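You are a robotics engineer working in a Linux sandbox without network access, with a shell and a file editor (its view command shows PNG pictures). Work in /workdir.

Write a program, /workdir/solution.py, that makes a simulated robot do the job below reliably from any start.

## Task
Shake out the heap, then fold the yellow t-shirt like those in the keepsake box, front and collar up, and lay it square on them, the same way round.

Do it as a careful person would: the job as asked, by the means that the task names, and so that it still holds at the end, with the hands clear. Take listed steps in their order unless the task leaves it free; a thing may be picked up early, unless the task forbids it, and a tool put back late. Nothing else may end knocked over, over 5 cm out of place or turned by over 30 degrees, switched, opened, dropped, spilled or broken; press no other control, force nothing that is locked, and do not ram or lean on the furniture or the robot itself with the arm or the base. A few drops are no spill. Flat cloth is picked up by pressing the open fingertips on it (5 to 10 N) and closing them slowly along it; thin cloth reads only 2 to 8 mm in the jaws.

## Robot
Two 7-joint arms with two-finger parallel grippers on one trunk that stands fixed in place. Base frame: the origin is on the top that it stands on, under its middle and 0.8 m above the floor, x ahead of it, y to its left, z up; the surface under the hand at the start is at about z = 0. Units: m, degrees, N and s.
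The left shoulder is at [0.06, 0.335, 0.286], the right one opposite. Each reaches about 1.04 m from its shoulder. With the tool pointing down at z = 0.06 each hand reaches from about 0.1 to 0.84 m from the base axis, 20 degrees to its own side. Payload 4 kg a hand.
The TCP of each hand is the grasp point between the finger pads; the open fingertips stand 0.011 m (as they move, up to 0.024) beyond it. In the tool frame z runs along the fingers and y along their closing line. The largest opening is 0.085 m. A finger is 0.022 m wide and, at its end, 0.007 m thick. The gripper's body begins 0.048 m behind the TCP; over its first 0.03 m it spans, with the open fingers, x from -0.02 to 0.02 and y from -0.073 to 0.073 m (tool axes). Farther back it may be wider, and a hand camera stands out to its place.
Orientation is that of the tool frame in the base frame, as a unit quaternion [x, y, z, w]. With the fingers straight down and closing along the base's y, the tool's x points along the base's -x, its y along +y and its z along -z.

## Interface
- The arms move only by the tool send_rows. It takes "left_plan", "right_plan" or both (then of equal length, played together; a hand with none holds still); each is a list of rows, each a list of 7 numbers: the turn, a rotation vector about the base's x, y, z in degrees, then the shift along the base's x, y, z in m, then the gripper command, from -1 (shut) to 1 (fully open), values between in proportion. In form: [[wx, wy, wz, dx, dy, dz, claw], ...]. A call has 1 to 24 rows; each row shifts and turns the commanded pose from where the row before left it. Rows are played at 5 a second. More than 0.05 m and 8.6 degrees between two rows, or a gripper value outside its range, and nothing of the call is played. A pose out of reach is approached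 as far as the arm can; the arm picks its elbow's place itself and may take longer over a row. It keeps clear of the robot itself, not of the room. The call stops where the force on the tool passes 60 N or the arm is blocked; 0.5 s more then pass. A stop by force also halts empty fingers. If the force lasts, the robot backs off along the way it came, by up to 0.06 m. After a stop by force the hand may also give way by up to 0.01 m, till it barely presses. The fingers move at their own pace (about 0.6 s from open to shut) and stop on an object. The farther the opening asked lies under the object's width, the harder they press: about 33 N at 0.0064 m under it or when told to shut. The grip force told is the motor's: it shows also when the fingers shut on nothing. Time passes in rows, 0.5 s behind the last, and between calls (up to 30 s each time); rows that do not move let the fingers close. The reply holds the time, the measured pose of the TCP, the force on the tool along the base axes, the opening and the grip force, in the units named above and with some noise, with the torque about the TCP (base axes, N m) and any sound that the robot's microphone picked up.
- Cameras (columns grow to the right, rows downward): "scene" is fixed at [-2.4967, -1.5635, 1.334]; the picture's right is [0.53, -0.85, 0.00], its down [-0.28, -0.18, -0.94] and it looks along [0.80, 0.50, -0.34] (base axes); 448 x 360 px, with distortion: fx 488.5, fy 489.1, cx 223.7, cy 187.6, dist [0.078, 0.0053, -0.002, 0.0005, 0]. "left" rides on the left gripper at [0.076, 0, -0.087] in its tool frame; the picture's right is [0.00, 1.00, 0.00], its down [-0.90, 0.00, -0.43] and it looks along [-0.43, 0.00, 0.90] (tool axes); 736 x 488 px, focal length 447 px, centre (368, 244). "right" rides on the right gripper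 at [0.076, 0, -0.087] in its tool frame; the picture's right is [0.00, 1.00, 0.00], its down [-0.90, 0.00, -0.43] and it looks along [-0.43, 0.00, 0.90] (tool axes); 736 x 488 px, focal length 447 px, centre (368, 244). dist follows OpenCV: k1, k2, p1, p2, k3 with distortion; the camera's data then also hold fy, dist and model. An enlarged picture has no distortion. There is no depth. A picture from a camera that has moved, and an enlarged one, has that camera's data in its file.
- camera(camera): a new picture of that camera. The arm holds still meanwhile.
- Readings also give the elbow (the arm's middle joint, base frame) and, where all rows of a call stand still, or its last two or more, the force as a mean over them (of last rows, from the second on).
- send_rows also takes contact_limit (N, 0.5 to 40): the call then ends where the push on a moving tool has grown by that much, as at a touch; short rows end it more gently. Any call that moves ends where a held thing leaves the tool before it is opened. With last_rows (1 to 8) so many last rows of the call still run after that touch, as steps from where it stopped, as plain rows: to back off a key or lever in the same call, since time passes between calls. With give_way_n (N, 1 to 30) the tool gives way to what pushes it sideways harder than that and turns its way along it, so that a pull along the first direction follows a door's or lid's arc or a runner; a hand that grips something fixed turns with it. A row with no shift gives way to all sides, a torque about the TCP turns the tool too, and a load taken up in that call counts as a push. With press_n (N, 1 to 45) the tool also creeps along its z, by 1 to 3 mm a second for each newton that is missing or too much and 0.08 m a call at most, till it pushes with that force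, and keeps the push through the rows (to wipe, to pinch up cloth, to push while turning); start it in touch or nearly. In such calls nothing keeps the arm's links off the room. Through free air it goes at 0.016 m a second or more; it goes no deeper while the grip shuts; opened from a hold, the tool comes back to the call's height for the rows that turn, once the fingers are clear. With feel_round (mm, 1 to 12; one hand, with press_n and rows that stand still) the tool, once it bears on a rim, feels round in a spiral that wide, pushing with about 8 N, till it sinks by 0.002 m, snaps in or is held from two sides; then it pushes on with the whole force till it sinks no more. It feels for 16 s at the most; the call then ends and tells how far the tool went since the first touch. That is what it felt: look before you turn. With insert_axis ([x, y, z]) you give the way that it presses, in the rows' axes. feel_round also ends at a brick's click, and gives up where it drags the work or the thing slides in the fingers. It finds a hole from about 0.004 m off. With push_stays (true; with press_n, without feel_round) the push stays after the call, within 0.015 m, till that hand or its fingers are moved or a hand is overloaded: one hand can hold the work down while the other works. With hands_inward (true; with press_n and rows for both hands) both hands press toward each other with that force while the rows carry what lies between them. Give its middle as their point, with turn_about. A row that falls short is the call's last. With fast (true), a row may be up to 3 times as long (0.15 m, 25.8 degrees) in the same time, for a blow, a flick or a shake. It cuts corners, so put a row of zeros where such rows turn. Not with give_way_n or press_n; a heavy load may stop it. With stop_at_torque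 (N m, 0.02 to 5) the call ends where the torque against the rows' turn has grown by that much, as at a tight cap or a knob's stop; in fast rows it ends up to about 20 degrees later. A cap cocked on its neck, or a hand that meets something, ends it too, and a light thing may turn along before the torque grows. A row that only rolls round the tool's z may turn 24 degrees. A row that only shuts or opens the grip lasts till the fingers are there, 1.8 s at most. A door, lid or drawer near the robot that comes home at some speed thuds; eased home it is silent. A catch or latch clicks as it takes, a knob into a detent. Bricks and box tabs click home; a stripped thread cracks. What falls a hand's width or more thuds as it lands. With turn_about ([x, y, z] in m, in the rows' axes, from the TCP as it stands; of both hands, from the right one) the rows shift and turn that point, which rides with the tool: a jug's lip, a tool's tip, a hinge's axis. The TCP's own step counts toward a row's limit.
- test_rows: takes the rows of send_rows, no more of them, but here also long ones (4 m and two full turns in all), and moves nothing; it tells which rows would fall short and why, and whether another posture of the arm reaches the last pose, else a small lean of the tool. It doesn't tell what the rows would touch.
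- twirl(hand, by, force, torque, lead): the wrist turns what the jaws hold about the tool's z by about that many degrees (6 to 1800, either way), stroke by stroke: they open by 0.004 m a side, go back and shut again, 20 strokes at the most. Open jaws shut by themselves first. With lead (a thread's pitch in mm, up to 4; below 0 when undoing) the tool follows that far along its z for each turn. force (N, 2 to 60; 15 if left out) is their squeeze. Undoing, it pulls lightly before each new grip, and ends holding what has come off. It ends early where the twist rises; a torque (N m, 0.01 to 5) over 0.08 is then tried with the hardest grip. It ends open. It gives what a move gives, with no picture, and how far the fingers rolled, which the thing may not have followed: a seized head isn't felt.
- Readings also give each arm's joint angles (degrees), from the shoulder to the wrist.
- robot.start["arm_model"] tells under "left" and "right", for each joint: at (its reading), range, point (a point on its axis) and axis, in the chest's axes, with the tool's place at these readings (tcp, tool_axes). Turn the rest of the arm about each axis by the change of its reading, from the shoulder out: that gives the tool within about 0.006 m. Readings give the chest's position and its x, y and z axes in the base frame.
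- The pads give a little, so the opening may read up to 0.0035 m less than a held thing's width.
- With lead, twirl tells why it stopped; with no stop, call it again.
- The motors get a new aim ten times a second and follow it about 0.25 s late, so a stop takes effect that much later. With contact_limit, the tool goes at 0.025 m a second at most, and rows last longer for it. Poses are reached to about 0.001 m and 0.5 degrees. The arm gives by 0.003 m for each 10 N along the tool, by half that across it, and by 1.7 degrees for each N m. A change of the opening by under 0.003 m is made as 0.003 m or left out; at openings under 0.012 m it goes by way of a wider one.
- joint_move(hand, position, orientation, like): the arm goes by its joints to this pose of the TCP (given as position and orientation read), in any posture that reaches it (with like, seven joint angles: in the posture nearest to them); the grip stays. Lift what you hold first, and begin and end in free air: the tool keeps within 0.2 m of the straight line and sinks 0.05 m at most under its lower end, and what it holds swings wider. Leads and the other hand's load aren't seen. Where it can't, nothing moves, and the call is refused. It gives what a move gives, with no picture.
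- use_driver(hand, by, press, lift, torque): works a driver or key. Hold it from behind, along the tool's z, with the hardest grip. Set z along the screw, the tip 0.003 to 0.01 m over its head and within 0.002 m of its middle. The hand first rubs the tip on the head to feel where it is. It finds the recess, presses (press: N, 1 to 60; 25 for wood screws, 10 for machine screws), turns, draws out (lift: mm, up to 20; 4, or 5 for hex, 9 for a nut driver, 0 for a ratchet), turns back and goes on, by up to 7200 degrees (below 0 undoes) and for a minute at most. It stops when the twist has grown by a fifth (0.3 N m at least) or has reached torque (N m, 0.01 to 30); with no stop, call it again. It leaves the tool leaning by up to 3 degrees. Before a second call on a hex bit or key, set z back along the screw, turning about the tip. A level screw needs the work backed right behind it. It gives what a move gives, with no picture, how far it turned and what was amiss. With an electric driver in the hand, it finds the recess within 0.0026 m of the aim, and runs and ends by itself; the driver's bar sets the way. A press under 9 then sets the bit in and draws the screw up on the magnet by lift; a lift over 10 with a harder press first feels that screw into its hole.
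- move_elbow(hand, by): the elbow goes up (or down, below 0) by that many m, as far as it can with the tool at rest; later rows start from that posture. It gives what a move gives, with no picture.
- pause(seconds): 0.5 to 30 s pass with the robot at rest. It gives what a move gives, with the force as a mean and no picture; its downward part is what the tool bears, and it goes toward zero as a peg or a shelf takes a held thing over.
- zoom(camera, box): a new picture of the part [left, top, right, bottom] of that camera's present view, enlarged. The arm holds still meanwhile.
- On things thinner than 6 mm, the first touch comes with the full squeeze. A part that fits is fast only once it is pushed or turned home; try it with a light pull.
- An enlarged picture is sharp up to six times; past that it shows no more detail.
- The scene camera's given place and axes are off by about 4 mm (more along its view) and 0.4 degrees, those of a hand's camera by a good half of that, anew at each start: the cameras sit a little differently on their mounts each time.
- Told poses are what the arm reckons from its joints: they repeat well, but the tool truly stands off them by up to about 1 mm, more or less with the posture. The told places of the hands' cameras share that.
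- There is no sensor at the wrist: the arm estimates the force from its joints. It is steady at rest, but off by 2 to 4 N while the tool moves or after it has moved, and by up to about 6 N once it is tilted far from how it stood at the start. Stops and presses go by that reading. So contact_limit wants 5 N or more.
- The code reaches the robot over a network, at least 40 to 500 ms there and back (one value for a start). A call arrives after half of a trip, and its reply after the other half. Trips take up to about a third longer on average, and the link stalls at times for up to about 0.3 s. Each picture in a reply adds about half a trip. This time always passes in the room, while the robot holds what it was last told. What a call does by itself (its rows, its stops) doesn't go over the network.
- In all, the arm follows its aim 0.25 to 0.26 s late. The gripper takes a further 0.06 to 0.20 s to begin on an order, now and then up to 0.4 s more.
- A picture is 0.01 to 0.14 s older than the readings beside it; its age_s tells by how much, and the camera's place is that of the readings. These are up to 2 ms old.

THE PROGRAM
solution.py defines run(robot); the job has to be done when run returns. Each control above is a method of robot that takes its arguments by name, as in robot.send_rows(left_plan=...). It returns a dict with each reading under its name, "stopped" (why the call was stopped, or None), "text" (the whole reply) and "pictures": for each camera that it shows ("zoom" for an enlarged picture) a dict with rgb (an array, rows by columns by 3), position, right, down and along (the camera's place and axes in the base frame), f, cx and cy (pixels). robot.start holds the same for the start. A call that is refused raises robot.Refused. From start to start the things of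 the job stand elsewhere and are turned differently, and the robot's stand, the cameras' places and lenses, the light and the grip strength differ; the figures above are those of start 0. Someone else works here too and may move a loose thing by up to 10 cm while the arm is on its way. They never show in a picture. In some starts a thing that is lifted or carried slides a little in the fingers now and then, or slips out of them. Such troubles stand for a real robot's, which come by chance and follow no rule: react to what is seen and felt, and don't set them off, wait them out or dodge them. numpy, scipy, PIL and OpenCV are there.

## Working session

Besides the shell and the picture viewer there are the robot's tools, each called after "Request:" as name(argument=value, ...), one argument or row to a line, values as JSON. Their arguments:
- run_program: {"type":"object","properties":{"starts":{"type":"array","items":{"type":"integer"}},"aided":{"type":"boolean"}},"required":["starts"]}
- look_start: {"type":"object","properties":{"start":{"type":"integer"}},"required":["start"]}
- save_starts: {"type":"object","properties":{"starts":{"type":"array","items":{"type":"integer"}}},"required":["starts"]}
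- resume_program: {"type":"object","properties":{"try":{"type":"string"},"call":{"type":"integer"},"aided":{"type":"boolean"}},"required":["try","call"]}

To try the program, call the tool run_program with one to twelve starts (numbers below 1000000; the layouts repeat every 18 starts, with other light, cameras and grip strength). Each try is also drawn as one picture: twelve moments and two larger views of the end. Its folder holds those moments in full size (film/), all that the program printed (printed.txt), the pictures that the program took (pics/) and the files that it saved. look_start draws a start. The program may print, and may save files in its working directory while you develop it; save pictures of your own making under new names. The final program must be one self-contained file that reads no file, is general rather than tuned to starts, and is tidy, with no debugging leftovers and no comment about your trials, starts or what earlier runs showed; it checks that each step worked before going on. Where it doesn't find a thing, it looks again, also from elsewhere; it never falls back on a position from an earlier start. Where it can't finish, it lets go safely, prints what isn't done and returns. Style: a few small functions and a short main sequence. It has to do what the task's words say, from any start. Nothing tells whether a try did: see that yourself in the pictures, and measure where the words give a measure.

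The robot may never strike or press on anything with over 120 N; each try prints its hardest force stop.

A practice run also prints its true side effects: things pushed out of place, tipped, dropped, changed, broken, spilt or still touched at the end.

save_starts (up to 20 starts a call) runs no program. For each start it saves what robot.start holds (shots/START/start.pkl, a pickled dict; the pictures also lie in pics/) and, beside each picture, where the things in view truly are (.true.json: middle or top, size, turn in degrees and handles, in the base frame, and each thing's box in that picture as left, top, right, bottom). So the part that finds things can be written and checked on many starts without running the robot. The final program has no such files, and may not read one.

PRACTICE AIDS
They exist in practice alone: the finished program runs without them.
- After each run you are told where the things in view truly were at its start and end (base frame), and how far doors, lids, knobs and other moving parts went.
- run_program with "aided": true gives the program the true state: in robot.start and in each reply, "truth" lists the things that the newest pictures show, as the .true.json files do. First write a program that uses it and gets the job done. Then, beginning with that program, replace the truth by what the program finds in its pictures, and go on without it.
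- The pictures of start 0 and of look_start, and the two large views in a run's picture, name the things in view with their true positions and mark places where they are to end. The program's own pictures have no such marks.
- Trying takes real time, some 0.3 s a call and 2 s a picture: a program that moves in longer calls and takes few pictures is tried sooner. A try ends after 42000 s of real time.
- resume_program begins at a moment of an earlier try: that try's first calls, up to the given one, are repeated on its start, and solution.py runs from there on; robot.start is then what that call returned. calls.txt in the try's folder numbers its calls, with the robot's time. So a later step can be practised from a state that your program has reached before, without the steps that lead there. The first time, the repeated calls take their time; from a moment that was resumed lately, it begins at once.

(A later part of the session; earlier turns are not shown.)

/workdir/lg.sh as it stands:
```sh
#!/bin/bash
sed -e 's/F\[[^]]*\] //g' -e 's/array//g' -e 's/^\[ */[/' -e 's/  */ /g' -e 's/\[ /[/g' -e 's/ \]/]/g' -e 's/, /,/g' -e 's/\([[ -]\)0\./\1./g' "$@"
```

Request:
run_program(
  starts=[0,10,13,3,14,7],
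  aided=false,
)

```text
start 0: the program ran to its end; ended at 205 s after 86 calls; force stops 0; side effects: none; picture: runs/026_start0/film.png
truly, at the start (base frame, m): small yellow t-shirt middle [0.089, 0.173, 0.023], its own corners (two of the hem, then the upper outer ends) [[0.163, 0.227, 0.002], [0.075, 0.253, 0.015], [0.003, 0.232, 0.011], [0.161, 0.094, 0.001]], the middle of its top edge [-0.023, 0.161, 0.015], 24% lying open; rubber stamp middle [0.42, 0.51, 0.039], turned 90.0 degrees; label printer print key middle [0.484, 0.597, 0.029], slid to -0.0 (shut 0.0, open 0.003); label printer delete key middle [0.538, 0.597, 0.029], slid to -0.0 (shut 0.0, open 0.003); label printer r key middle [0.511, 0.628, 0.029], slid to -0.0 (shut 0.0, open 0.003); label printer z key middle [0.484, 0.65, 0.029], slid to -0.0 (shut 0.0, open 0.003); label printer i key middle [0.538, 0.628, 0.029], slid to -0.0 (shut 0.0, open 0.003); label printer q key middle [0.511, 0.65, 0.029], slid to -0.0 (shut 0.0, open 0.003); label printer y key middle [0.484, 0.673, 0.029], slid to -0.0 (shut 0.0, open 0.003); label printer h key middle [0.538, 0.65, 0.029], slid to -0.0 (shut 0.0, open 0.003); label printer p key middle [0.511, 0.673, 0.029], slid to -0.0 (shut 0.0, open 0.003); tape lid middle [0.605, 0.634, 0.053], turned to -0.0 degrees (shut 0.0, open 105.0); label printer x key middle [0.484, 0.695, 0.029], slid to -0.0 (shut 0.0, open 0.003); label printer g key middle [0.538, 0.673, 0.029], slid to -0.0 (shut 0.0, open 0.003); label printer o key middle [0.511, 0.695, 0.029], slid to -0.0 (shut 0.0, open 0.003); hole punch lever middle [0.688, 0.42, 0.114], turned to -0.0 degrees (shut 0.0, open 48.0)
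truly, at the end (base frame, m): small yellow t-shirt middle [0.077, 0.517, 0.06], its own corners (two of the hem, then the upper outer ends) [[0.17, 0.57, 0.045], [0.155, 0.503, 0.046], [0.088, 0.55, 0.068], [0.11, 0.491, 0.046]], the middle of its top edge [0.163, 0.52, 0.055], 26% lying open; folded blue t-shirt middle [0.076, 0.517, 0.034], turned -90.0 degrees; folded pink t-shirt middle [0.071, 0.51, 0.014], turned -93.0 degrees; keepsake box middle [0.074, 0.512, 0.012], turned -91.0 degrees; embossing press lever middle [0.676, 0.16, 0.118], turned to -0.0 degrees (shut 0.0, open 48.0); embossing press middle [0.648, 0.16, 0.036], turned -90.0 degrees; loan card middle [0.28, 0.5, 0.001], turned -180.0 degrees; lease middle [0.05, 0.83, 0.0], its own corners [[0.155, 0.979, 0.0], [-0.055, 0.979, 0.0], [-0.055, 0.682, 0.0], [0.155, 0.682, 0.0]], 100% lying open; booklet stapler lever middle [0.67, -0.08, 0.102], turned to -0.0 degrees (shut 0.0, open 48.0)
truly, parts that move: label printer print key slides from 0 (shut) to 3 (open) mm: -0 at the start, -0 to -0 on the way, -0 at the end; label printer delete key slides from 0 (shut) to 3 (open) mm: -0 at the start, -0 to -0 on the way, -0 at the end; label printer r key slides from 0 (shut) to 3 (open) mm: -0 at the start, -0 to -0 on the way, -0 at the end; label printer z key slides from 0 (shut) to 3 (open) mm: -0 at the start, -0 to -0 on the way, -0 at the end; label printer i key slides from 0 (shut) to 3 (open) mm: -0 at the start, -0 to -0 on the way, -0 at the end; label printer q key slides from 0 (shut) to 3 (open) mm: -0 at the start, -0 to -0 on the way, -0 at the end; label printer y key slides from 0 (shut) to 3 (open) mm: -0 at the start, -0 to -0 on the way, -0 at the end; label printer h key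 slides from 0 (shut) to 3 (open) mm: -0 at the start, -0 to -0 on the way, -0 at the end

start 10: the program ran to its end; ended at 353 s after 140 calls; force stops 0; side effects: none; picture: runs/026_start10/film.png
truly, at the start (base frame, m): small yellow t-shirt middle [0.077, 0.163, 0.023], its own corners (two of the hem, then the upper outer ends) [[0.16, 0.2, 0.002], [0.079, 0.243, 0.015], [0.004, 0.238, 0.011], [0.131, 0.07, 0.001]], the middle of its top edge [-0.035, 0.174, 0.015], 24% lying open; hole punch lever middle [0.638, 0.47, 0.114], turned to -0.0 degrees (shut 0.0, open 48.0); tape lid middle [0.555, 0.684, 0.053], turned to -0.0 degrees (shut 0.0, open 105.0); label printer delete key middle [0.488, 0.647, 0.029], slid to -0.0 (shut 0.0, open 0.003); label printer print key middle [0.434, 0.647, 0.029], slid to -0.0 (shut 0.0, open 0.003); label printer i key middle [0.488, 0.678, 0.029], slid to -0.0 (shut 0.0, open 0.003); label printer r key middle [0.461, 0.678, 0.029], slid to -0.0 (shut 0.0, open 0.003); hole punch middle [0.597, 0.47, 0.034], turned -90.0 degrees; label printer h key middle [0.488, 0.701, 0.029], slid to -0.0 (shut 0.0, open 0.003); label printer q key middle [0.461, 0.701, 0.029], slid to -0.0 (shut 0.0, open 0.003); label printer z key middle [0.434, 0.701, 0.029], slid to -0.0 (shut 0.0, open 0.003); label printer g key middle [0.488, 0.723, 0.029], slid to -0.0 (shut 0.0, open 0.003); label printer p key middle [0.461, 0.723, 0.029], slid to -0.0 (shut 0.0, open 0.003); label printer y key middle [0.434, 0.723, 0.029], slid to -0.0 (shut 0.0, open 0.003); label printer f key middle [0.488, 0.746, 0.029], slid to -0.0 (shut 0.0, open 0.003); label printer o key middle [0.461, 0.746, 0.029], slid to -0.0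 (shut 0.0, open 0.003)
truly, at the end (base frame, m): small yellow t-shirt middle [0.322, 0.057, 0.015], its own corners (two of the hem, then the upper outer ends) [[0.356, 0.211, 0.013], [0.174, 0.057, 0.003], [0.398, -0.136, 0.007], [0.279, 0.2, 0.001]], the middle of its top edge [0.328, 0.013, 0.015], 40% lying open; eyelet press lever middle [0.594, -0.27, 0.13], turned to -0.0 degrees (shut 0.0, open 48.0); booklet middle [0.25, -0.31, 0.003], turned -97.0 degrees; booklet middle [0.25, -0.31, 0.001], turned -86.0 degrees; staple strip middle [0.422, -0.204, 0.003], turned 80.0 degrees; staple strip middle [0.439, -0.193, 0.003], turned 89.0 degrees; sharpener crank middle [0.55, -0.509, 0.122], turned to 0.0 degrees (shut 0.0, open 360.0); embossing press lever middle [0.626, 0.21, 0.118], turned to -0.0 degrees (shut 0.0, open 48.0); pencil sharpener middle [0.55, -0.45, 0.063], turned -90.0 degrees; box tag middle [0.25, -0.46, 0.001], turned -86.0 degrees; shavings drawer middle [0.514, -0.45, 0.028], slid to 0.0 (shut 0.0, open 0.052); hole punch lever middle [0.638, 0.47, 0.114], turned to -0.0 degrees (shut 0.0, open 48.0); eyelet press middle [0.598, -0.27, 0.05], turned -90.0 degrees; box tag middle [0.25, -0.535, 0.001], turned -95.0 degrees; embossing press middle [0.597, 0.21, 0.036], turned -90.0 degrees; loan card middle [0.23, 0.55, 0.001], turned -180.0 degrees
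truly, parts that move: hole punch lever turns from 0 (shut) to 48 (open) degrees: -0 at the start, -0 to -0 on the way, -0 at the end; tape lid turns from 0 (shut) to 105 (open) degrees: -0 at the start, -0 to -0 on the way, -0 at the end; label printer delete key slides from 0 (shut) to 3 (open) mm: -0 at the start, -0 to -0 on the way, -0 at the end; label printer print key slides from 0 (shut) to 3 (open) mm: -0 at the start, -0 to -0 on the way, -0 at the end; label printer i key slides from 0 (shut) to 3 (open) mm: -0 at the start, -0 to -0 on the way, -0 at the end; label printer r key slides from 0 (shut) to 3 (open) mm: -0 at the start, -0 to -0 on the way, -0 at the end; label printer h key slides from 0 (shut) to 3 (open) mm: -0 at the start, -0 to -0 on the way, -0 at the end; label printer q key slides from 0 (shut) to 3 (open) mm: -0 at the start, -0 to -0 on the way, -0 at the end

start 13: the program ran to its end; ended at 357 s after 158 calls; force stops 0; side effects: none; picture: runs/026_start13/film.png
truly, at the start (base frame, m): small yellow t-shirt middle [0.124, 0.188, 0.023], its own corners (two of the hem, then the upper outer ends) [[0.198, 0.241, 0.002], [0.11, 0.268, 0.015], [0.038, 0.247, 0.011], [0.196, 0.109, 0.001]], the middle of its top edge [0.012, 0.177, 0.015], 24% lying open; label printer print key middle [0.484, 0.597, 0.029], slid to -0.0 (shut 0.0, open 0.003); rubber stamp middle [0.42, 0.51, 0.039], turned 90.0 degrees; label printer r key middle [0.511, 0.628, 0.029], slid to -0.0 (shut 0.0, open 0.003); label printer z key middle [0.484, 0.65, 0.029], slid to -0.0 (shut 0.0, open 0.003); label printer delete key middle [0.538, 0.597, 0.029], slid to -0.0 (shut 0.0, open 0.003); label printer q key middle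 [0.511, 0.65, 0.029], slid to -0.0 (shut 0.0, open 0.003); label printer i key middle [0.538, 0.628, 0.029], slid to -0.0 (shut 0.0, open 0.003); label printer y key middle [0.484, 0.673, 0.029], slid to -0.0 (shut 0.0, open 0.003); label printer h key middle [0.538, 0.65, 0.029], slid to -0.0 (shut 0.0, open 0.003); label printer p key middle [0.511, 0.673, 0.029], slid to -0.0 (shut 0.0, open 0.003); label printer x key middle [0.484, 0.695, 0.029], slid to -0.0 (shut 0.0, open 0.003); tape lid middle [0.605, 0.634, 0.053], turned to -0.0 degrees (shut 0.0, open 105.0); label printer g key middle [0.538, 0.673, 0.029], slid to -0.0 (shut 0.0, open 0.003); label printer o key middle [0.511, 0.695, 0.029], slid to -0.0 (shut 0.0, open 0.003); label printer w key middle [0.484, 0.718, 0.029], slid to -0.0 (shut 0.0, open 0.003)
truly, at the end (base frame, m): small yellow t-shirt middle [0.331, 0.06, 0.018], its own corners (two of the hem, then the upper outer ends) [[0.401, -0.115, 0.005], [0.24, 0.002, 0.006], [0.379, 0.175, 0.01], [0.193, 0.045, 0.007]], the middle of its top edge [0.369, 0.182, 0.015], 34% lying open; booklet middle [0.3, -0.36, 0.003], turned -97.0 degrees; booklet middle [0.3, -0.36, 0.001], turned -86.0 degrees; staple strip middle [0.46, -0.24, 0.003], turned 90.0 degrees; staple strip middle [0.49, -0.24, 0.003], turned 90.0 degrees; eyelet press lever middle [0.643, -0.32, 0.13], turned to -0.0 degrees (shut 0.0, open 48.0); rubber stamp middle [0.42, 0.51, 0.039], turned 90.0 degrees; loan card middle [0.28, 0.5, 0.001], turned -180.0 degrees; box tag middle [0.3, -0.51, 0.001], turned -86.0 degrees; pencil sharpener middle [0.6, -0.5, 0.063], turned -90.0 degrees; embossing press lever middle [0.676, 0.16, 0.118], turned to -0.0 degrees (shut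 0.0, open 48.0); sharpener crank middle [0.6, -0.559, 0.122], turned to 0.0 degrees (shut 0.0, open 360.0); shavings drawer middle [0.564, -0.5, 0.028], slid to 0.0 (shut 0.0, open 0.052); hole punch lever middle [0.688, 0.42, 0.114], turned to -0.0 degrees (shut 0.0, open 48.0); box tag middle [0.3, -0.585, 0.001], turned -95.0 degrees; eyelet press middle [0.648, -0.32, 0.05], turned -90.0 degrees
truly, parts that move: label printer print key slides from 0 (shut) to 3 (open) mm: -0 at the start, -0 to -0 on the way, -0 at the end; label printer r key slides from 0 (shut) to 3 (open) mm: -0 at the start, -0 to -0 on the way, -0 at the end; label printer z key slides from 0 (shut) to 3 (open) mm: -0 at the start, -0 to -0 on the way, -0 at the end; label printer delete key slides from 0 (shut) to 3 (open) mm: -0 at the start, -0 to -0 on the way, -0 at the end; label printer q key slides from 0 (shut) to 3 (open) mm: -0 at the start, -0 to -0 on the way, -0 at the end; label printer i key slides from 0 (shut) to 3 (open) mm: -0 at the start, -0 to -0 on the way, -0 at the end; label printer y key slides from 0 (shut) to 3 (open) mm: -0 at the start, -0 to -0 on the way, -0 at the end; label printer h key slides from 0 (shut) to 3 (open) mm: -0 at the start, -0 to -0 on the way, -0 at the end

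start 3: the program ran to its end; ended at 284 s after 114 calls; force stops 0; side effects: none; picture: runs/026_start3/film.png
truly, at the start (base frame, m): small yellow t-shirt middle [-0.009, -0.164, 0.023], its own corners (two of the hem, then the upper outer ends) [[-0.083, -0.218, 0.002], [0.005, -0.244, 0.015], [0.077, -0.223, 0.011], [-0.081, -0.085, 0.001]], the middle of its top edge [0.103, -0.153, 0.015], 24% lying open
truly, at the end (base frame, m): small yellow t-shirt middle [-0.261, -0.039, 0.006], its own corners (two of the hem, then the upper outer ends) [[-0.082, 0.056, 0.002], [-0.084, -0.16, 0.002], [-0.353, -0.199, 0.001], [-0.325, 0.128, 0.001]], the middle of its top edge [-0.43, -0.045, 0.002], 87% lying open; eyelet press lever middle [-0.543, 0.32, 0.13], turned to -0.0 degrees (shut 0.0, open 48.0); staple strip middle [-0.36, 0.24, 0.003], turned -90.0 degrees; staple strip middle [-0.39, 0.24, 0.003], turned -90.0 degrees; embossing press lever middle [-0.576, -0.16, 0.118], turned to -0.0 degrees (shut 0.0, open 48.0); hole punch lever middle [-0.588, -0.42, 0.114], turned to -0.0 degrees (shut 0.0, open 48.0); booklet middle [-0.2, 0.36, 0.003], turned 83.0 degrees; rubber stamp middle [-0.32, -0.51, 0.039], turned -90.0 degrees; pencil sharpener middle [-0.5, 0.5, 0.063], turned 90.0 degrees; sharpener crank middle [-0.5, 0.559, 0.122], turned to 0.0 degrees (shut 0.0, open 360.0); eyelet press middle [-0.547, 0.32, 0.05], turned 90.0 degrees; shavings drawer middle [-0.463, 0.5, 0.028], slid to 0.0 (shut 0.0, open 0.052); booklet stapler lever middle [-0.57, 0.08, 0.102], turned to -0.0 degrees (shut 0.0, open 48.0); hole punch middle [-0.548, -0.42, 0.034], turned 90.0 degrees; embossing press middle [-0.548, -0.16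, 0.036], turned 90.0 degrees; box tag middle [-0.2, 0.51, 0.001], turned 94.0 degrees
truly, parts that move: embossing press lever turns from 0 (shut) to 48 (open) degrees: -0 at the start, -0 to -0 on the way, -0 at the end; hole punch lever turns from 0 (shut) to 48 (open) degrees: -0 at the start, -0 to -0 on the way, -0 at the end; booklet stapler lever turns from 0 (shut) to 48 (open) degrees: -0 at the start, -0 to -0 on the way, -0 at the end; eyelet press lever turns from 0 (shut) to 48 (open) degrees: -0 at the start, -0 to -0 on the way, -0 at the end; staple tray slides from 0 (shut) to 48 (open) mm: 0 at the start, 0 to 0 on the way, 0 at the end; shavings drawer slides from 0 (shut) to 52 (open) mm: 0 at the start, 0 to 0 on the way, 0 at the end; sharpener crank turns from 0 (shut) to 360 (open) degrees: 0 at the start, 0 to 0 on the way, 0 at the end; label printer delete key slides from 0 (shut) to 3 (open) mm: -0 at the start, -0 to -0 on the way, -0 at the end

start 14: the program ran to its end; ended at 317 s after 131 calls; force stops 0; side effects: none; picture: runs/026_start14/film.png
truly, at the start (base frame, m): small yellow t-shirt middle [0.054, -0.177, 0.023], its own corners (two of the hem, then the upper outer ends) [[-0.032, -0.209, 0.002], [0.046, -0.257, 0.015], [0.121, -0.257, 0.011], [0.006, -0.081, 0.001]], the middle of its top edge [0.165, -0.196, 0.015], 24% lying open
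truly, at the end (base frame, m): small yellow t-shirt middle [-0.283, 0.086, 0.027], its own corners (two of the hem, then the upper outer ends) [[-0.254, 0.194, 0.008], [-0.266, 0.178, 0.018], [-0.328, 0.094, 0.001], [-0.22, 0.04, 0.008]], the middle of its top edge [-0.279, 0.067, 0.019], 21% lying open; eyelet press lever middle [-0.543, 0.27, 0.13], turned to -0.0 degrees (shut 0.0, open 48.0); embossing press lever middle [-0.576, -0.21, 0.118], turned to -0.0 degrees (shut 0.0, open 48.0); pencil sharpener middle [-0.5, 0.45, 0.063], turned 90.0 degrees; staple strip middle [-0.373, 0.195, 0.003], turned -114.0 degrees; staple strip middle [-0.392, 0.19, 0.003], turned -95.0 degrees; booklet middle [-0.2, 0.31, 0.003], turned 83.0 degrees; booklet middle [-0.2, 0.31, 0.001], turned 94.0 degrees; hole punch lever middle [-0.588, -0.47, 0.114], turned to -0.0 degrees (shut 0.0, open 48.0); eyelet press middle [-0.548, 0.27, 0.05], turned 90.0 degrees; box tag middle [-0.2, 0.46, 0.001], turned 94.0 degrees; embossing press middle [-0.548, -0.21, 0.036], turned 90.0 degrees; rubber stamp middle [-0.32, -0.56, 0.039], turned -90.0 degrees; hole punch middle [-0.548, -0.47, 0.034], turned 90.0 degrees; booklet stapler lever middle [-0.57, 0.03, 0.102], turned to -0.0 degrees (shut 0.0, open 48.0); box tag middle [-0.2, 0.535, 0.001], turned 85.0 degrees
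truly, parts that move: embossing press lever turns from 0 (shut) to 48 (open) degrees: -0 at the start, -0 to -0 on the way, -0 at the end; booklet stapler lever turns from 0 (shut) to 48 (open) degrees: -0 at the start, -0 to -0 on the way, -0 at the end; hole punch lever turns from 0 (shut) to 48 (open) degrees: -0 at the start, -0 to -0 on the way, -0 at the end; eyelet press lever turns from 0 (shut) to 48 (open) degrees: -0 at the start, -0 to -0 on the way, -0 at the end; label printer print key slides from 0 (shut) to 3 (open) mm: -0 at the start, -0 to -0 on the way, -0 at the end; label printer delete key slides from 0 (shut) to 3 (open) mm: -0 at the start, -0 to -0 on the way, -0 at the end; label printer r key slides from 0 (shut) to 3 (open) mm: -0 at the start, -0 to -0 on the way, -0 at the end; label printer z key slides from 0 (shut) to 3 (open) mm: -0 at the start, -0 to -0 on the way, -0 at the end

start 7: the program ran to its end; ended at 300 s after 125 calls; force stops 0; side effects: none; picture: runs/026_start7/film.png
truly, at the start (base frame, m): small yellow t-shirt middle [-0.018, -0.174, 0.023], its own corners (two of the hem, then the upper outer ends) [[-0.108, -0.187, 0.002], [-0.042, -0.251, 0.015], [0.031, -0.266, 0.011], [-0.046, -0.07, 0.001]], the middle of its top edge [0.087, -0.215, 0.015], 24% lying open
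truly, at the end (base frame, m): small yellow t-shirt middle [-0.369, -0.044, 0.017], its own corners (two of the hem, then the upper outer ends) [[-0.373, -0.205, 0.001], [-0.449, -0.191, 0.019], [-0.382, 0.094, 0.021], [-0.289, 0.021, 0.001]], the middle of its top edge [-0.384, 0.078, 0.009], 32% lying open; eyelet press lever middle [-0.543, 0.32, 0.13], turned to -0.0 degrees (shut 0.0, open 48.0); staple strip middle [-0.36, 0.24, 0.003], turned -90.0 degrees; staple strip middle [-0.39, 0.24, 0.003], turned -90.0 degrees; embossing press lever middle [-0.576, -0.16, 0.118], turned to -0.0 degrees (shut 0.0, open 48.0); hole punch lever middle [-0.588, -0.42, 0.114], turned to -0.0 degrees (shut 0.0, open 48.0); booklet middle [-0.2, 0.36, 0.003], turned 83.0 degrees; booklet middle [-0.2, 0.36, 0.001], turned 94.0 degrees; pencil sharpener middle [-0.5, 0.5, 0.063], turned 90.0 degrees; rubber stamp middle [-0.32, -0.51, 0.039], turned -90.0 degrees; eyelet press middle [-0.547, 0.32, 0.05], turned 90.0 degrees; shavings drawer middle [-0.463, 0.5, 0.028], slid to 0.0 (shut 0.0, open 0.052); booklet stapler lever middle [-0.57, 0.08, 0.102], turned to -0.0 degrees (shut 0.0, open 48.0); hole punch middle [-0.548, -0.42, 0.034], turned 90.0 degrees; embossing press middle [-0.548, -0.16, 0.036], turned 90.0 degrees; box tag middle [-0.2, 0.51, 0.001], turned 94.0 degrees
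truly, parts that move: embossing press lever turns from 0 (shut) to 48 (open) degrees: -0 at the start, -0 to -0 on the way, -0 at the end; hole punch lever turns from 0 (shut) to 48 (open) degrees: -0 at the start, -0 to -0 on the way, -0 at the end; booklet stapler lever turns from 0 (shut) to 48 (open) degrees: -0 at the start, -0 to -0 on the way, -0 at the end; eyelet press lever turns from 0 (shut) to 48 (open) degrees: -0 at the start, -0 to -0 on the way, -0 at the end; shavings drawer slides from 0 (shut) to 52 (open) mm: 0 at the start, 0 to 0 on the way, 0 at the end; label printer print key slides from 0 (shut) to 3 (open) mm: -0 at the start, -0 to -0 on the way, -0 at the end; label printer z key slides from 0 (shut) to 3 (open) mm: -0 at the start, -0 to -0 on the way, -0 at the end; label printer r key slides from 0 (shut) to 3 (open) mm: -0 at the start, -0 to -0 on the way, -0 at the end
```

```bash
cd /workdir; for s in 0 10 13 3 14 7; do echo "=== $s"; ./lg.sh runs/026_start$s/log.txt | grep -E '>>|FAILED|again|Not done|folded on' | cut -c1-170; ls runs/026_start$s/top* | xargs -n1 basename | tr '\n' ' '; echo; done | head -330
```

```text
=== 0
[17] >> find_box [.075 .517 -.458 .174 .192 .035]
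[22] >> free_limit .5400000000000003
[24] >> inside [.137 .181]
[140] >> jaws 0 [(1,0.0091,4.2)] None
[366] >> lowest_point [.327 -.063 .285]
[422] >> jaws 0 [(-1,0.0029,-3.8)] None
[422] >> take_lowest .23281671863304665
[488] >> jaws .085 [(1,0.0847,-.4)] None
[559] >> lowest_point [.28 .069 .244]
[624] >> jaws 0 [(1,0.0031,-1.2)] None
[624] >> take_lowest .3789176587001791
[732] >> sleeve_ends {1: ([.235,0.247]),-1: ([.406,-.167])}
[732] >> inside [.246 .228]
[732] >> inside [.402 -.144]
[760] >> jaws 0 [(1,0.0048,11.1),(-1,0.0029,3.7)] None
[963] >> near_edge [.165 .013 1.898 .291 .251 .]
[963] >> find_hem [.164 .019 1.898 .295 .251 .]
[1011] >> jaws 0 [(1,0.0036,15.1),(-1,0.0041,8.6)] None
[1162] >> near_edge [.108 .013 5.643 .273 .388 .]
[1162] >> find_hem [.107 .02 5.643 .291 .388 .]
[1162] >> lies_flat True
[1197] >> jaws 0 [(1,0.0041,11.6),(-1,0.0041,7.5)] None
[1320] >> measure_pile [.076 .515 .184 .174 .192 .047]
[1323] >> near_edge [.266 .065 .03 .309 .197 .]
[1367] >> jaws 0 [(1,0.0065,8.5),(-1,0.0065,10.9)] None
[1607] >> fault None
[1607] The yellow t-shirt lies folded on the pile.
top0022.png top0023.png top0082.png top0111.png top0140.png top0174.png top0204.png 
=== 10
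[19] >> find_box [.031 .576 .024 .17 .191 .035]
[24] >> free_limit .49000000000000016
[26] >> inside [.116 .168]
[171] >> jaws 0 [(1,0.0091,5.1)] None
[384] >> lowest_point [.281 -.06 .291]
[448] >> jaws 0 [(-1,0.0024,-2.7)] None
[448] >> take_lowest .2268912634719774
[545] >> jaws .085 [(1,0.0851,0.3)] None
[645] >> lowest_point [.268 .093 .262]
[709] >> jaws 0 [(1,0.0028,-1.0)] None
[709] >> take_lowest .36381899530460216
[844] >> sleeve_ends {1: ([.214,0.186]),-1: ([.428,-.18])}
[844] >> inside [.229 .169]
[844] >> inside [.413 -.164]
[888] >> jaws 0 [(1,0.0038,7.2),(-1,0.0056,18.4)] None
[1079] >> near_edge [.145 .038 2.276 .296 .262 .]
[1079] >> find_hem [.145 .038 2.276 .295 .262 .]
[1122] >> jaws 0 [(1,0.0046,13.1),(-1,0.0035,12.0)] None
[1275] >> near_edge [.112 .047 .087 .273 .364 .]
[1275] >> find_hem [.112 .042 .087 .282 .364 .]
[1275] >> lies_flat True
[1321] >> jaws 0 [(1,0.0028,10.2),(-1,0.0028,7.9)] None
[1430] >> measure_pile [.03 .575 1.185 .172 .19 .043]
[1434] >> near_edge [.255 .059 -.012 .295 .188 .]
[1487] >> jaws 0 [(1,0.0053,7.5),(-1,0.0066,7.0)] None
[1721] >> fault it is not square on the pile
[1721] Doing it again,because it is not square on the pile
[1731] >> find_hem None
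[1731] >> inside [.083 .58]
[1734] lift:561 FAILED a move fell short (stopped in row 9 (right hand): the arm was blocked (upper arm on something outside); the commanded pose is now the measured one)
[1734] Trying again,because a move fell short (stopped in row 9 (right hand): the arm was blocked (upper arm on something outside); the commanded pose is now the measured
[1752] >> find_hem None
[1752] >> inside [.083 .58]
[1835] >> jaws 0 [(1,0.0053,2.9)] None
[2010] >> lowest_point [.287 .036 .31]
[2055] >> jaws 0 [(-1,0.0035,-2.6)] None
[2055] >> take_lowest .205500079642273
[2116] >> jaws .085 [(1,0.0851,-.7)] None
[2190] >> lowest_point [.309 .065 .241]
[2237] >> jaws 0 [(1,0.0049,-.1)] None
[2237] >> take_lowest .3820003379825099
[2335] >> sleeve_ends {1: ([.299,0.223]),-1: ([.385,-.143])}
[2335] >> inside [.311 .206]
[2335] >> inside [.381 -.121]
[2364] >> jaws 0 [(1,0.0046,9.7),(-1,0.0038,6.6)] None
[2533] Not done: the yellow t-shirt is not neatly folded on the pile,because a move fell short (stopped in row 9 (right hand): the arm was blocked (upper arm on something
top0023.png top0024.png top0084.png top0114.png top0144.png top0182.png top0212.png top0225.png top0252.png top0316.png 
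=== 13
[17] >> find_box [.08 .523 1.255 .171 .189 .035]
[21] >> free_limit .5450000000000002
[23] >> inside [.176 .195]
[143] >> jaws 0 [(1,0.0088,8.2)] None
[339] >> lowest_point [.327 -.065 .273]
[396] >> jaws 0 [(-1,0.0035,-2.4)] None
[396] >> take_lowest .24482205124011652
[462] >> jaws .085 [(1,0.0853,2.5)] None
[511] >> lowest_point [.275 .046 .235]
[559] >> jaws 0 [(1,0.0027,1.5)] None
[559] >> take_lowest .3895153383611509
[673] >> sleeve_ends {1: ([.234,0.235]),-1: ([.418,-.149])}
[673] >> inside [.248 .217]
[673] >> inside [.422 -.126]
[709] >> jaws 0 [(1,0.0035,10.7),(-1,0.0027,3.6)] None
[898] >> near_edge [.165 .019 -2.948 .274 .265 .]
[898] >> find_hem [.165 .025 -2.948 .286 .265 .]
[936] >> jaws 0 [(1,0.0067,15.2),(-1,0.0055,6.1)] None
[1078] >> near_edge [.115 .026 .952 .263 .385 .]
[1078] >> find_hem [.115 .024 .952 .287 .385 .]
[1078] >> lies_flat True
[1112] >> jaws 0 [(1,0.0053,9.6),(-1,0.006,8.4)] None
[1167] carry:511 FAILED a move fell short (out of reach) t 144.3 +1:[.312 .188 .038][-90 0 0] gap0.0047 q[47,26,22,135,-25,23,87] -1:[.324 -.068 .046][90 0 0] gap0.0027 q
[1167] Trying again,because a move fell short (out of reach)
[1361] >> find_hem None
[1361] >> inside [.301 .12]
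[1481] >> jaws 0 [(1,0.0047,2.0)] None
[1581] take_lowest:578 FAILED a move fell short (stopped in row 2 (right hand): the arm was blocked (upper arm on something outside); the commanded pose is now the measur
[1581] Trying again,because a move fell short (stopped in row 2 (right hand): the arm was blocked (upper arm on something outside); the commanded pose is now the measured
[1765] >> find_hem None
[1765] >> inside [.29 .087]
[1861] >> jaws 0 [(1,0.012,4.6)] None
[1971] >> lowest_point [.272 .042 .328]
[2012] >> jaws 0 [(-1,0.0235,-1.7)] None
[2012] >> take_lowest .19154523802581128
[2069] >> jaws .085 [(1,0.0853,3.4)] None
[2160] Trying again,because the hanging shirt is not in view
[2349] >> find_hem None
[2349] >> inside [.338 -.089]
[2426] >> jaws 0 [(1,0.0065,2.8)] None
[2570] >> lowest_point [.307 -.03 .266]
[2620] >> jaws 0 [(-1,0.0032,-2.4)] None
[2620] >> take_lowest .24530529996543796
[2664] >> jaws .085 [(1,0.0853,4.1)] None
[2699] >> lowest_point [.296 .124 .262]
[2724] >> jaws 0 [(1,0.004,3.3)] None
[2724] >> take_lowest .36435838296201534
[2790] >> sleeve_ends {1: ([.337,0.206]),-1: ([.405,-.165])}
[2790] >> inside [.348 .195]
[2790] >> inside [.403 -.142]
[2814] >> jaws 0 [(1,0.0065,14.7),(-1,0.008,8.2)] None
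[2948] Not done: the yellow t-shirt is not neatly folded on the pile,because the hanging shirt is not in view
top0021.png top0022.png top0075.png top0101.png top0127.png top0163.png top0207.png top0264.png top0322.png 
=== 3
[47] >> find_box [-.021 .524 1.24 .171 .19 .]
[51] >> free_limit .4400000000000001
[53] >> inside [.058 .172]
[178] >> jaws 0 [(1,0.0091,5.2)] None
[401] >> lowest_point [.322 -.068 .277]
[470] >> jaws 0 [(-1,0.0032,0.3)] None
[470] >> take_lowest .24128431983874127
[543] >> jaws .085 [(1,0.0848,2.9)] None
[626] >> lowest_point [.276 .076 .244]
[679] >> jaws 0 [(1,0.0029,2.8)] None
[679] >> take_lowest .378268755585264
[797] >> sleeve_ends {1: ([.176,0.232]),-1: ([.346,-.16])}
[797] >> inside [.191 .215]
[797] >> inside [.346 -.138]
[830] >> jaws 0 [(1,0.0035,10.6),(-1,0.0029,2.3)] None
[1063] >> find_hem None
[1063] >> inside [.305 .05]
[1135] >> jaws 0 [(1,0.0045,2.5)] None
[1271] >> lowest_point [.247 .142 .28]
[1346] >> jaws 0 [(-1,0.0,-.9)] None
[1409] >> lowest_point [.327 .012 .218]
[1474] >> jaws 0 [(-1,0.0029,-.5)] None
[1474] >> take_lowest .2334853309172224
[1540] >> jaws .085 [(1,0.0848,2.8)] None
[1612] >> lowest_point [.256 .069 .264]
[1659] >> jaws 0 [(1,0.0032,2.8)] None
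[1659] >> take_lowest .361957795079747
[1755] >> sleeve_ends {1: ([.377,0.243]),-1: ([.162,-.111])}
[1755] >> inside [.367 .225]
[1755] >> inside [.175 -.093]
[1784] >> jaws 0 [(1,0.0029,3.5),(-1,0.004,4.6)] None
[1957] >> near_edge [.102 .026 1.868 .293 .269 .]
[1957] >> find_hem [.102 .024 1.868 .293 .269 .]
[1991] >> jaws 0 [(1,0.004,14.1),(-1,0.0048,7.8)] None
[2112] Not done: the yellow t-shirt is not neatly folded on the pile,because the shirt would not lie flat
top0058.png top0059.png top0117.png top0148.png top0218.png top0249.png 
=== 14
[50] >> find_box [-.017 .577 .717 .169 .188 .]
[55] >> free_limit .4500000000000001
[57] >> inside [-.004 .185]
[192] >> jaws 0 [(1,0.0084,5.7)] None
[419] >> lowest_point [.32 -.072 .281]
[483] >> jaws 0 [(-1,0.0032,-3.8)] None
[483] >> take_lowest .23900803832223938
[564] >> jaws .085 [(1,0.0853,-.5)] None
[645] >> lowest_point [.273 .096 .238]
[698] >> jaws 0 [(1,0.0021,1.0)] None
[698] >> take_lowest .38574600181374163
[815] >> sleeve_ends {1: ([.368,0.273]),-1: ([.225,-.095])}
[815] >> inside [.362 .253]
[815] >> inside [.237 -.076]
[851] >> jaws 0 [(1,0.0017,3.9),(-1,0.0032,7.8)] None
[1064] >> find_hem None
[1064] >> inside [.307 .034]
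[1128] >> jaws 0 [(1,0.0036,2.8)] None
[1243] >> lowest_point [.291 .002 .254]
[1303] >> jaws 0 [(-1,0.0097,-3.2)] None
[1303] >> take_lowest .25709084426409434
[1366] >> jaws .085 [(1,0.0853,0.8)] None
[1465] >> lowest_point [.37 .225 .298]
[1538] >> lowest_point [.206 -.256 .]
[1604] >> lowest_point [.369 .228 .299]
[1604] Trying again,because the lowest end of the shirt was not caught
[1817] >> find_hem None
[1817] >> inside [.325 -.111]
[1906] >> jaws 0 [(1,0.0063,2.4)] None
[2016] >> lowest_point [.266 .004 .308]
[2069] >> jaws 0 [(-1,0.0021,-2.1)] None
[2069] >> take_lowest .20837484409278287
[2148] >> jaws .085 [(1,0.0853,0.3)] None
[2226] >> lowest_point [.206 -.256 .]
[2284] >> lowest_point [.207 -.254 .001]
[2345] >> lowest_point [.207 -.252 .002]
[2345] Trying again,because the lowest end of the shirt was not caught
[2534] Not done: the yellow t-shirt is not neatly folded on the pile,because the lowest end of the shirt was not caught
top0062.png top0064.png top0124.png top0156.png top0235.png 
=== 7
[46] >> find_box [-.018 .526 .65 .17 .189 .]
[50] >> free_limit .5950000000000002
[51] >> inside [.065 .18]
[189] >> jaws 0 [(1,0.0087,4.3)] None
[406] >> lowest_point [.307 -.069 .247]
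[474] >> jaws 0 [(-1,0.0023,-.3)] None
[474] >> take_lowest .27013027088899794
[541] >> jaws .085 [(1,0.0851,0.1)] None
[606] >> lowest_point [.352 .092 .24]
[657] >> jaws 0 [(1,0.0034,-2.8)] None
[657] >> take_lowest .38552404952683395
[755] >> sleeve_ends {1: ([.412,0.278]),-1: ([.315,-.13])}
[755] >> inside [.406 .256]
[755] >> inside [.326 -.113]
[797] >> jaws 0 [(1,0.0027,1.9),(-1,0.0034,7.7)] None
[981] >> near_edge [.257 -.074 46.421 .249 .326 .]
[981] >> find_hem [.259 -.076 46.421 .269 .326 .]
[1039] >> jaws 0 [(1,0.0042,7.1),(-1,0.0053,13.6)] None
[1181] >> find_hem None
[1181] >> inside [.345 .038]
[1235] >> jaws 0 [(1,0.0034,0.9)] None
[1338] >> lowest_point [.312 -.045 .257]
[1367] >> jaws 0 [(-1,0.003,0.3)] None
[1367] >> take_lowest .2555625850342739
[1424] >> jaws .085 [(1,0.0847,0.1)] None
[1513] >> lowest_point [.313 .09 .313]
[1580] >> jaws 0 [(1,0.0046,-.9)] None
[1580] >> take_lowest .31051928583862737
[1702] >> sleeve_ends {1: ([.439,0.239]),-1: ([.311,-.112])}
[1702] >> inside [.424 .222]
[1702] >> inside [.323 -.095]
[1711] pinch:182 FAILED a move fell short (out of reach) t 237.7 +1:[.438 .222 .009][-130 1 -1] gap0.0452 q[22,-66,-109,94,-67,69,-67] -1:[.32 -.1 .][54 0 0] gap0.0399 q[
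[1711] Trying again,because a move fell short (out of reach)
[1736] >> find_hem None
[1736] >> inside [.417 .058]
[1781] >> jaws 0 [(1,0.0,-1.7)] None
[1791] >> jaws .05 [(1,0.0505,-1.4)] None
[1812] >> jaws 0 [(1,0.0008,-1.3)] None
[1826] >> jaws .05 [(1,0.0505,-1.7)] None
[1850] >> jaws 0 [(1,0.0,-1.5)] None
[1859] >> jaws .05 [(1,0.0505,-.3)] None
[1859] Trying again,because the fingers did not get hold of the cloth
[1872] Not done: the yellow t-shirt is not neatly folded on the pile,because the fingers did not get hold of the cloth
top0056.png top0057.png top0112.png top0142.png top0172.png top0230.png top0253.png 
```

View /workdir/runs/026_start0/film.png

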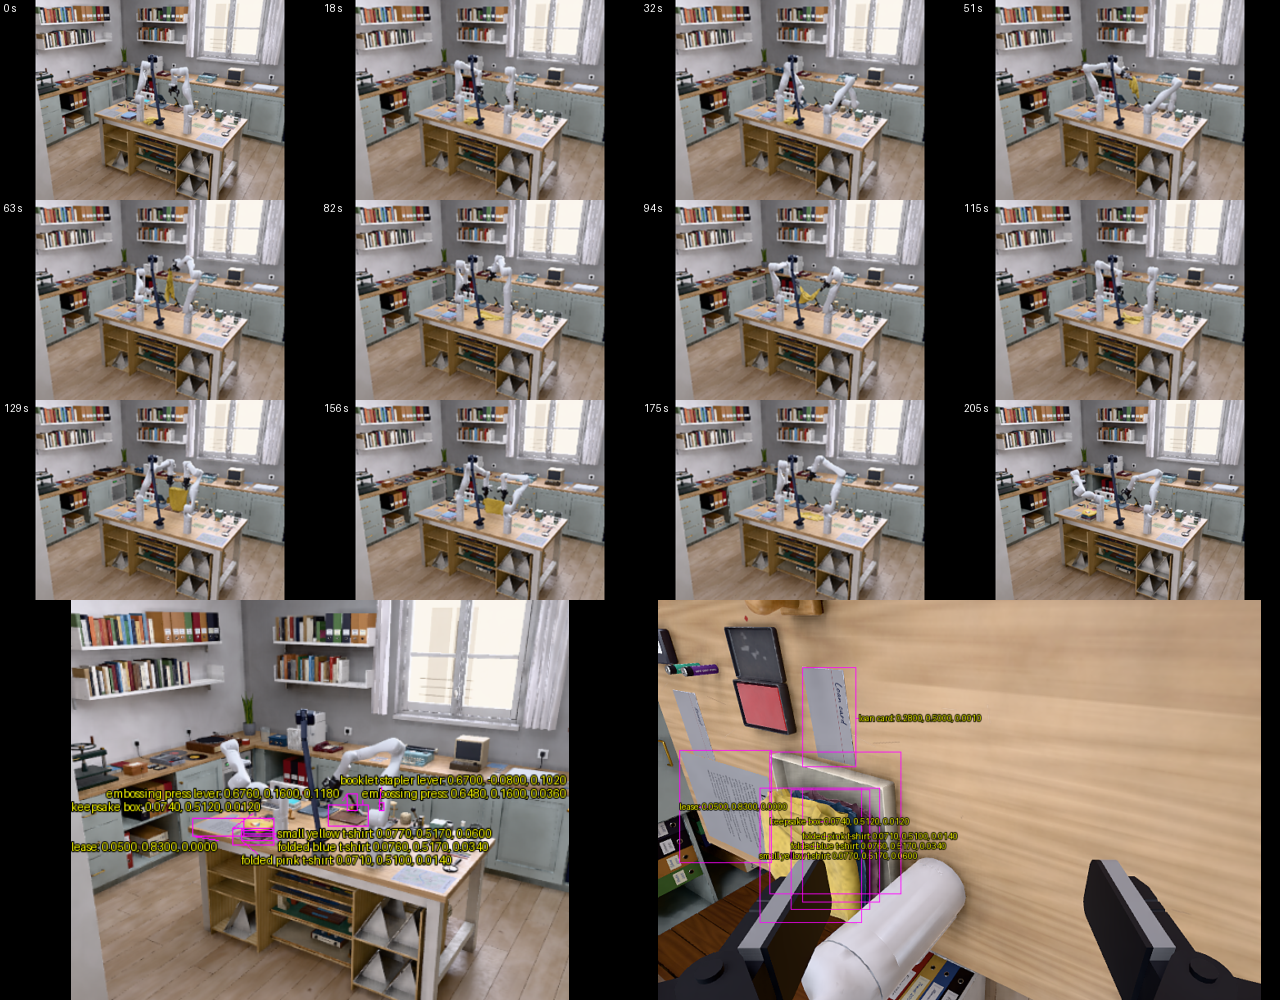

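```bash
cd /workdir && cat view.py; python3 view.py 210 7 runs/026_start0/top{0023,0082,0111,0140,0174,0204,0204}.png runs/026_start10/top{0024,0084,0114,0144,0182,0212,0316}.png runs/026_start13/top{0022,0075,0101,0127,0163,0207,0322}.png  runs/026_start3/top{0059,0117,0148,0218,0249,0249,0249}.png runs/026_start14/top{0064,0124,0156,0235,0235,0235,0235}.png runs/026_start7/top{0057,0112,0142,0172,0230,0253,0253}.png
```

```text
import sys,cv2,numpy as np,glob
# view.py width files... : top views are cropped, hand pictures shrunk; one row per 3 items
w=int(sys.argv[1]); cols=int(sys.argv[2]); ims=[]
for f in [f for a in sys.argv[3:] for f in sorted(glob.glob(a)) if f.endswith("png")]:
    i=cv2.imread(f)
    if i.shape[:2]==(350,300): i=i[55:305,25:275]
    k=min(w/i.shape[1],w/i.shape[0]); j=cv2.resize(i,None,fx=k,fy=k,interpolation=cv2.INTER_AREA if k<1 else cv2.INTER_CUBIC)[:w,:w]
    cv2.putText(j,'/'.join(f.split('/')[1:])[:-4].replace('pics/','').replace('start','s'),(3,13),0,.42,(0,0,255),1); ims.append(np.pad(j,((0,0),(0,w-j.shape[1]),(0,0))))
rows=[]
for r in range(0,len(ims),cols):
    R=ims[r:r+cols]; H=max(i.shape[0] for i in R); R=np.hstack([np.pad(i,((0,H-i.shape[0]),(0,0),(0,0))) for i in R]); rows.append(np.pad(R,((0,0),(0,w*cols-R.shape[1]),(0,0))))
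cv2.imwrite('my/a.png',np.vstack(rows))
```

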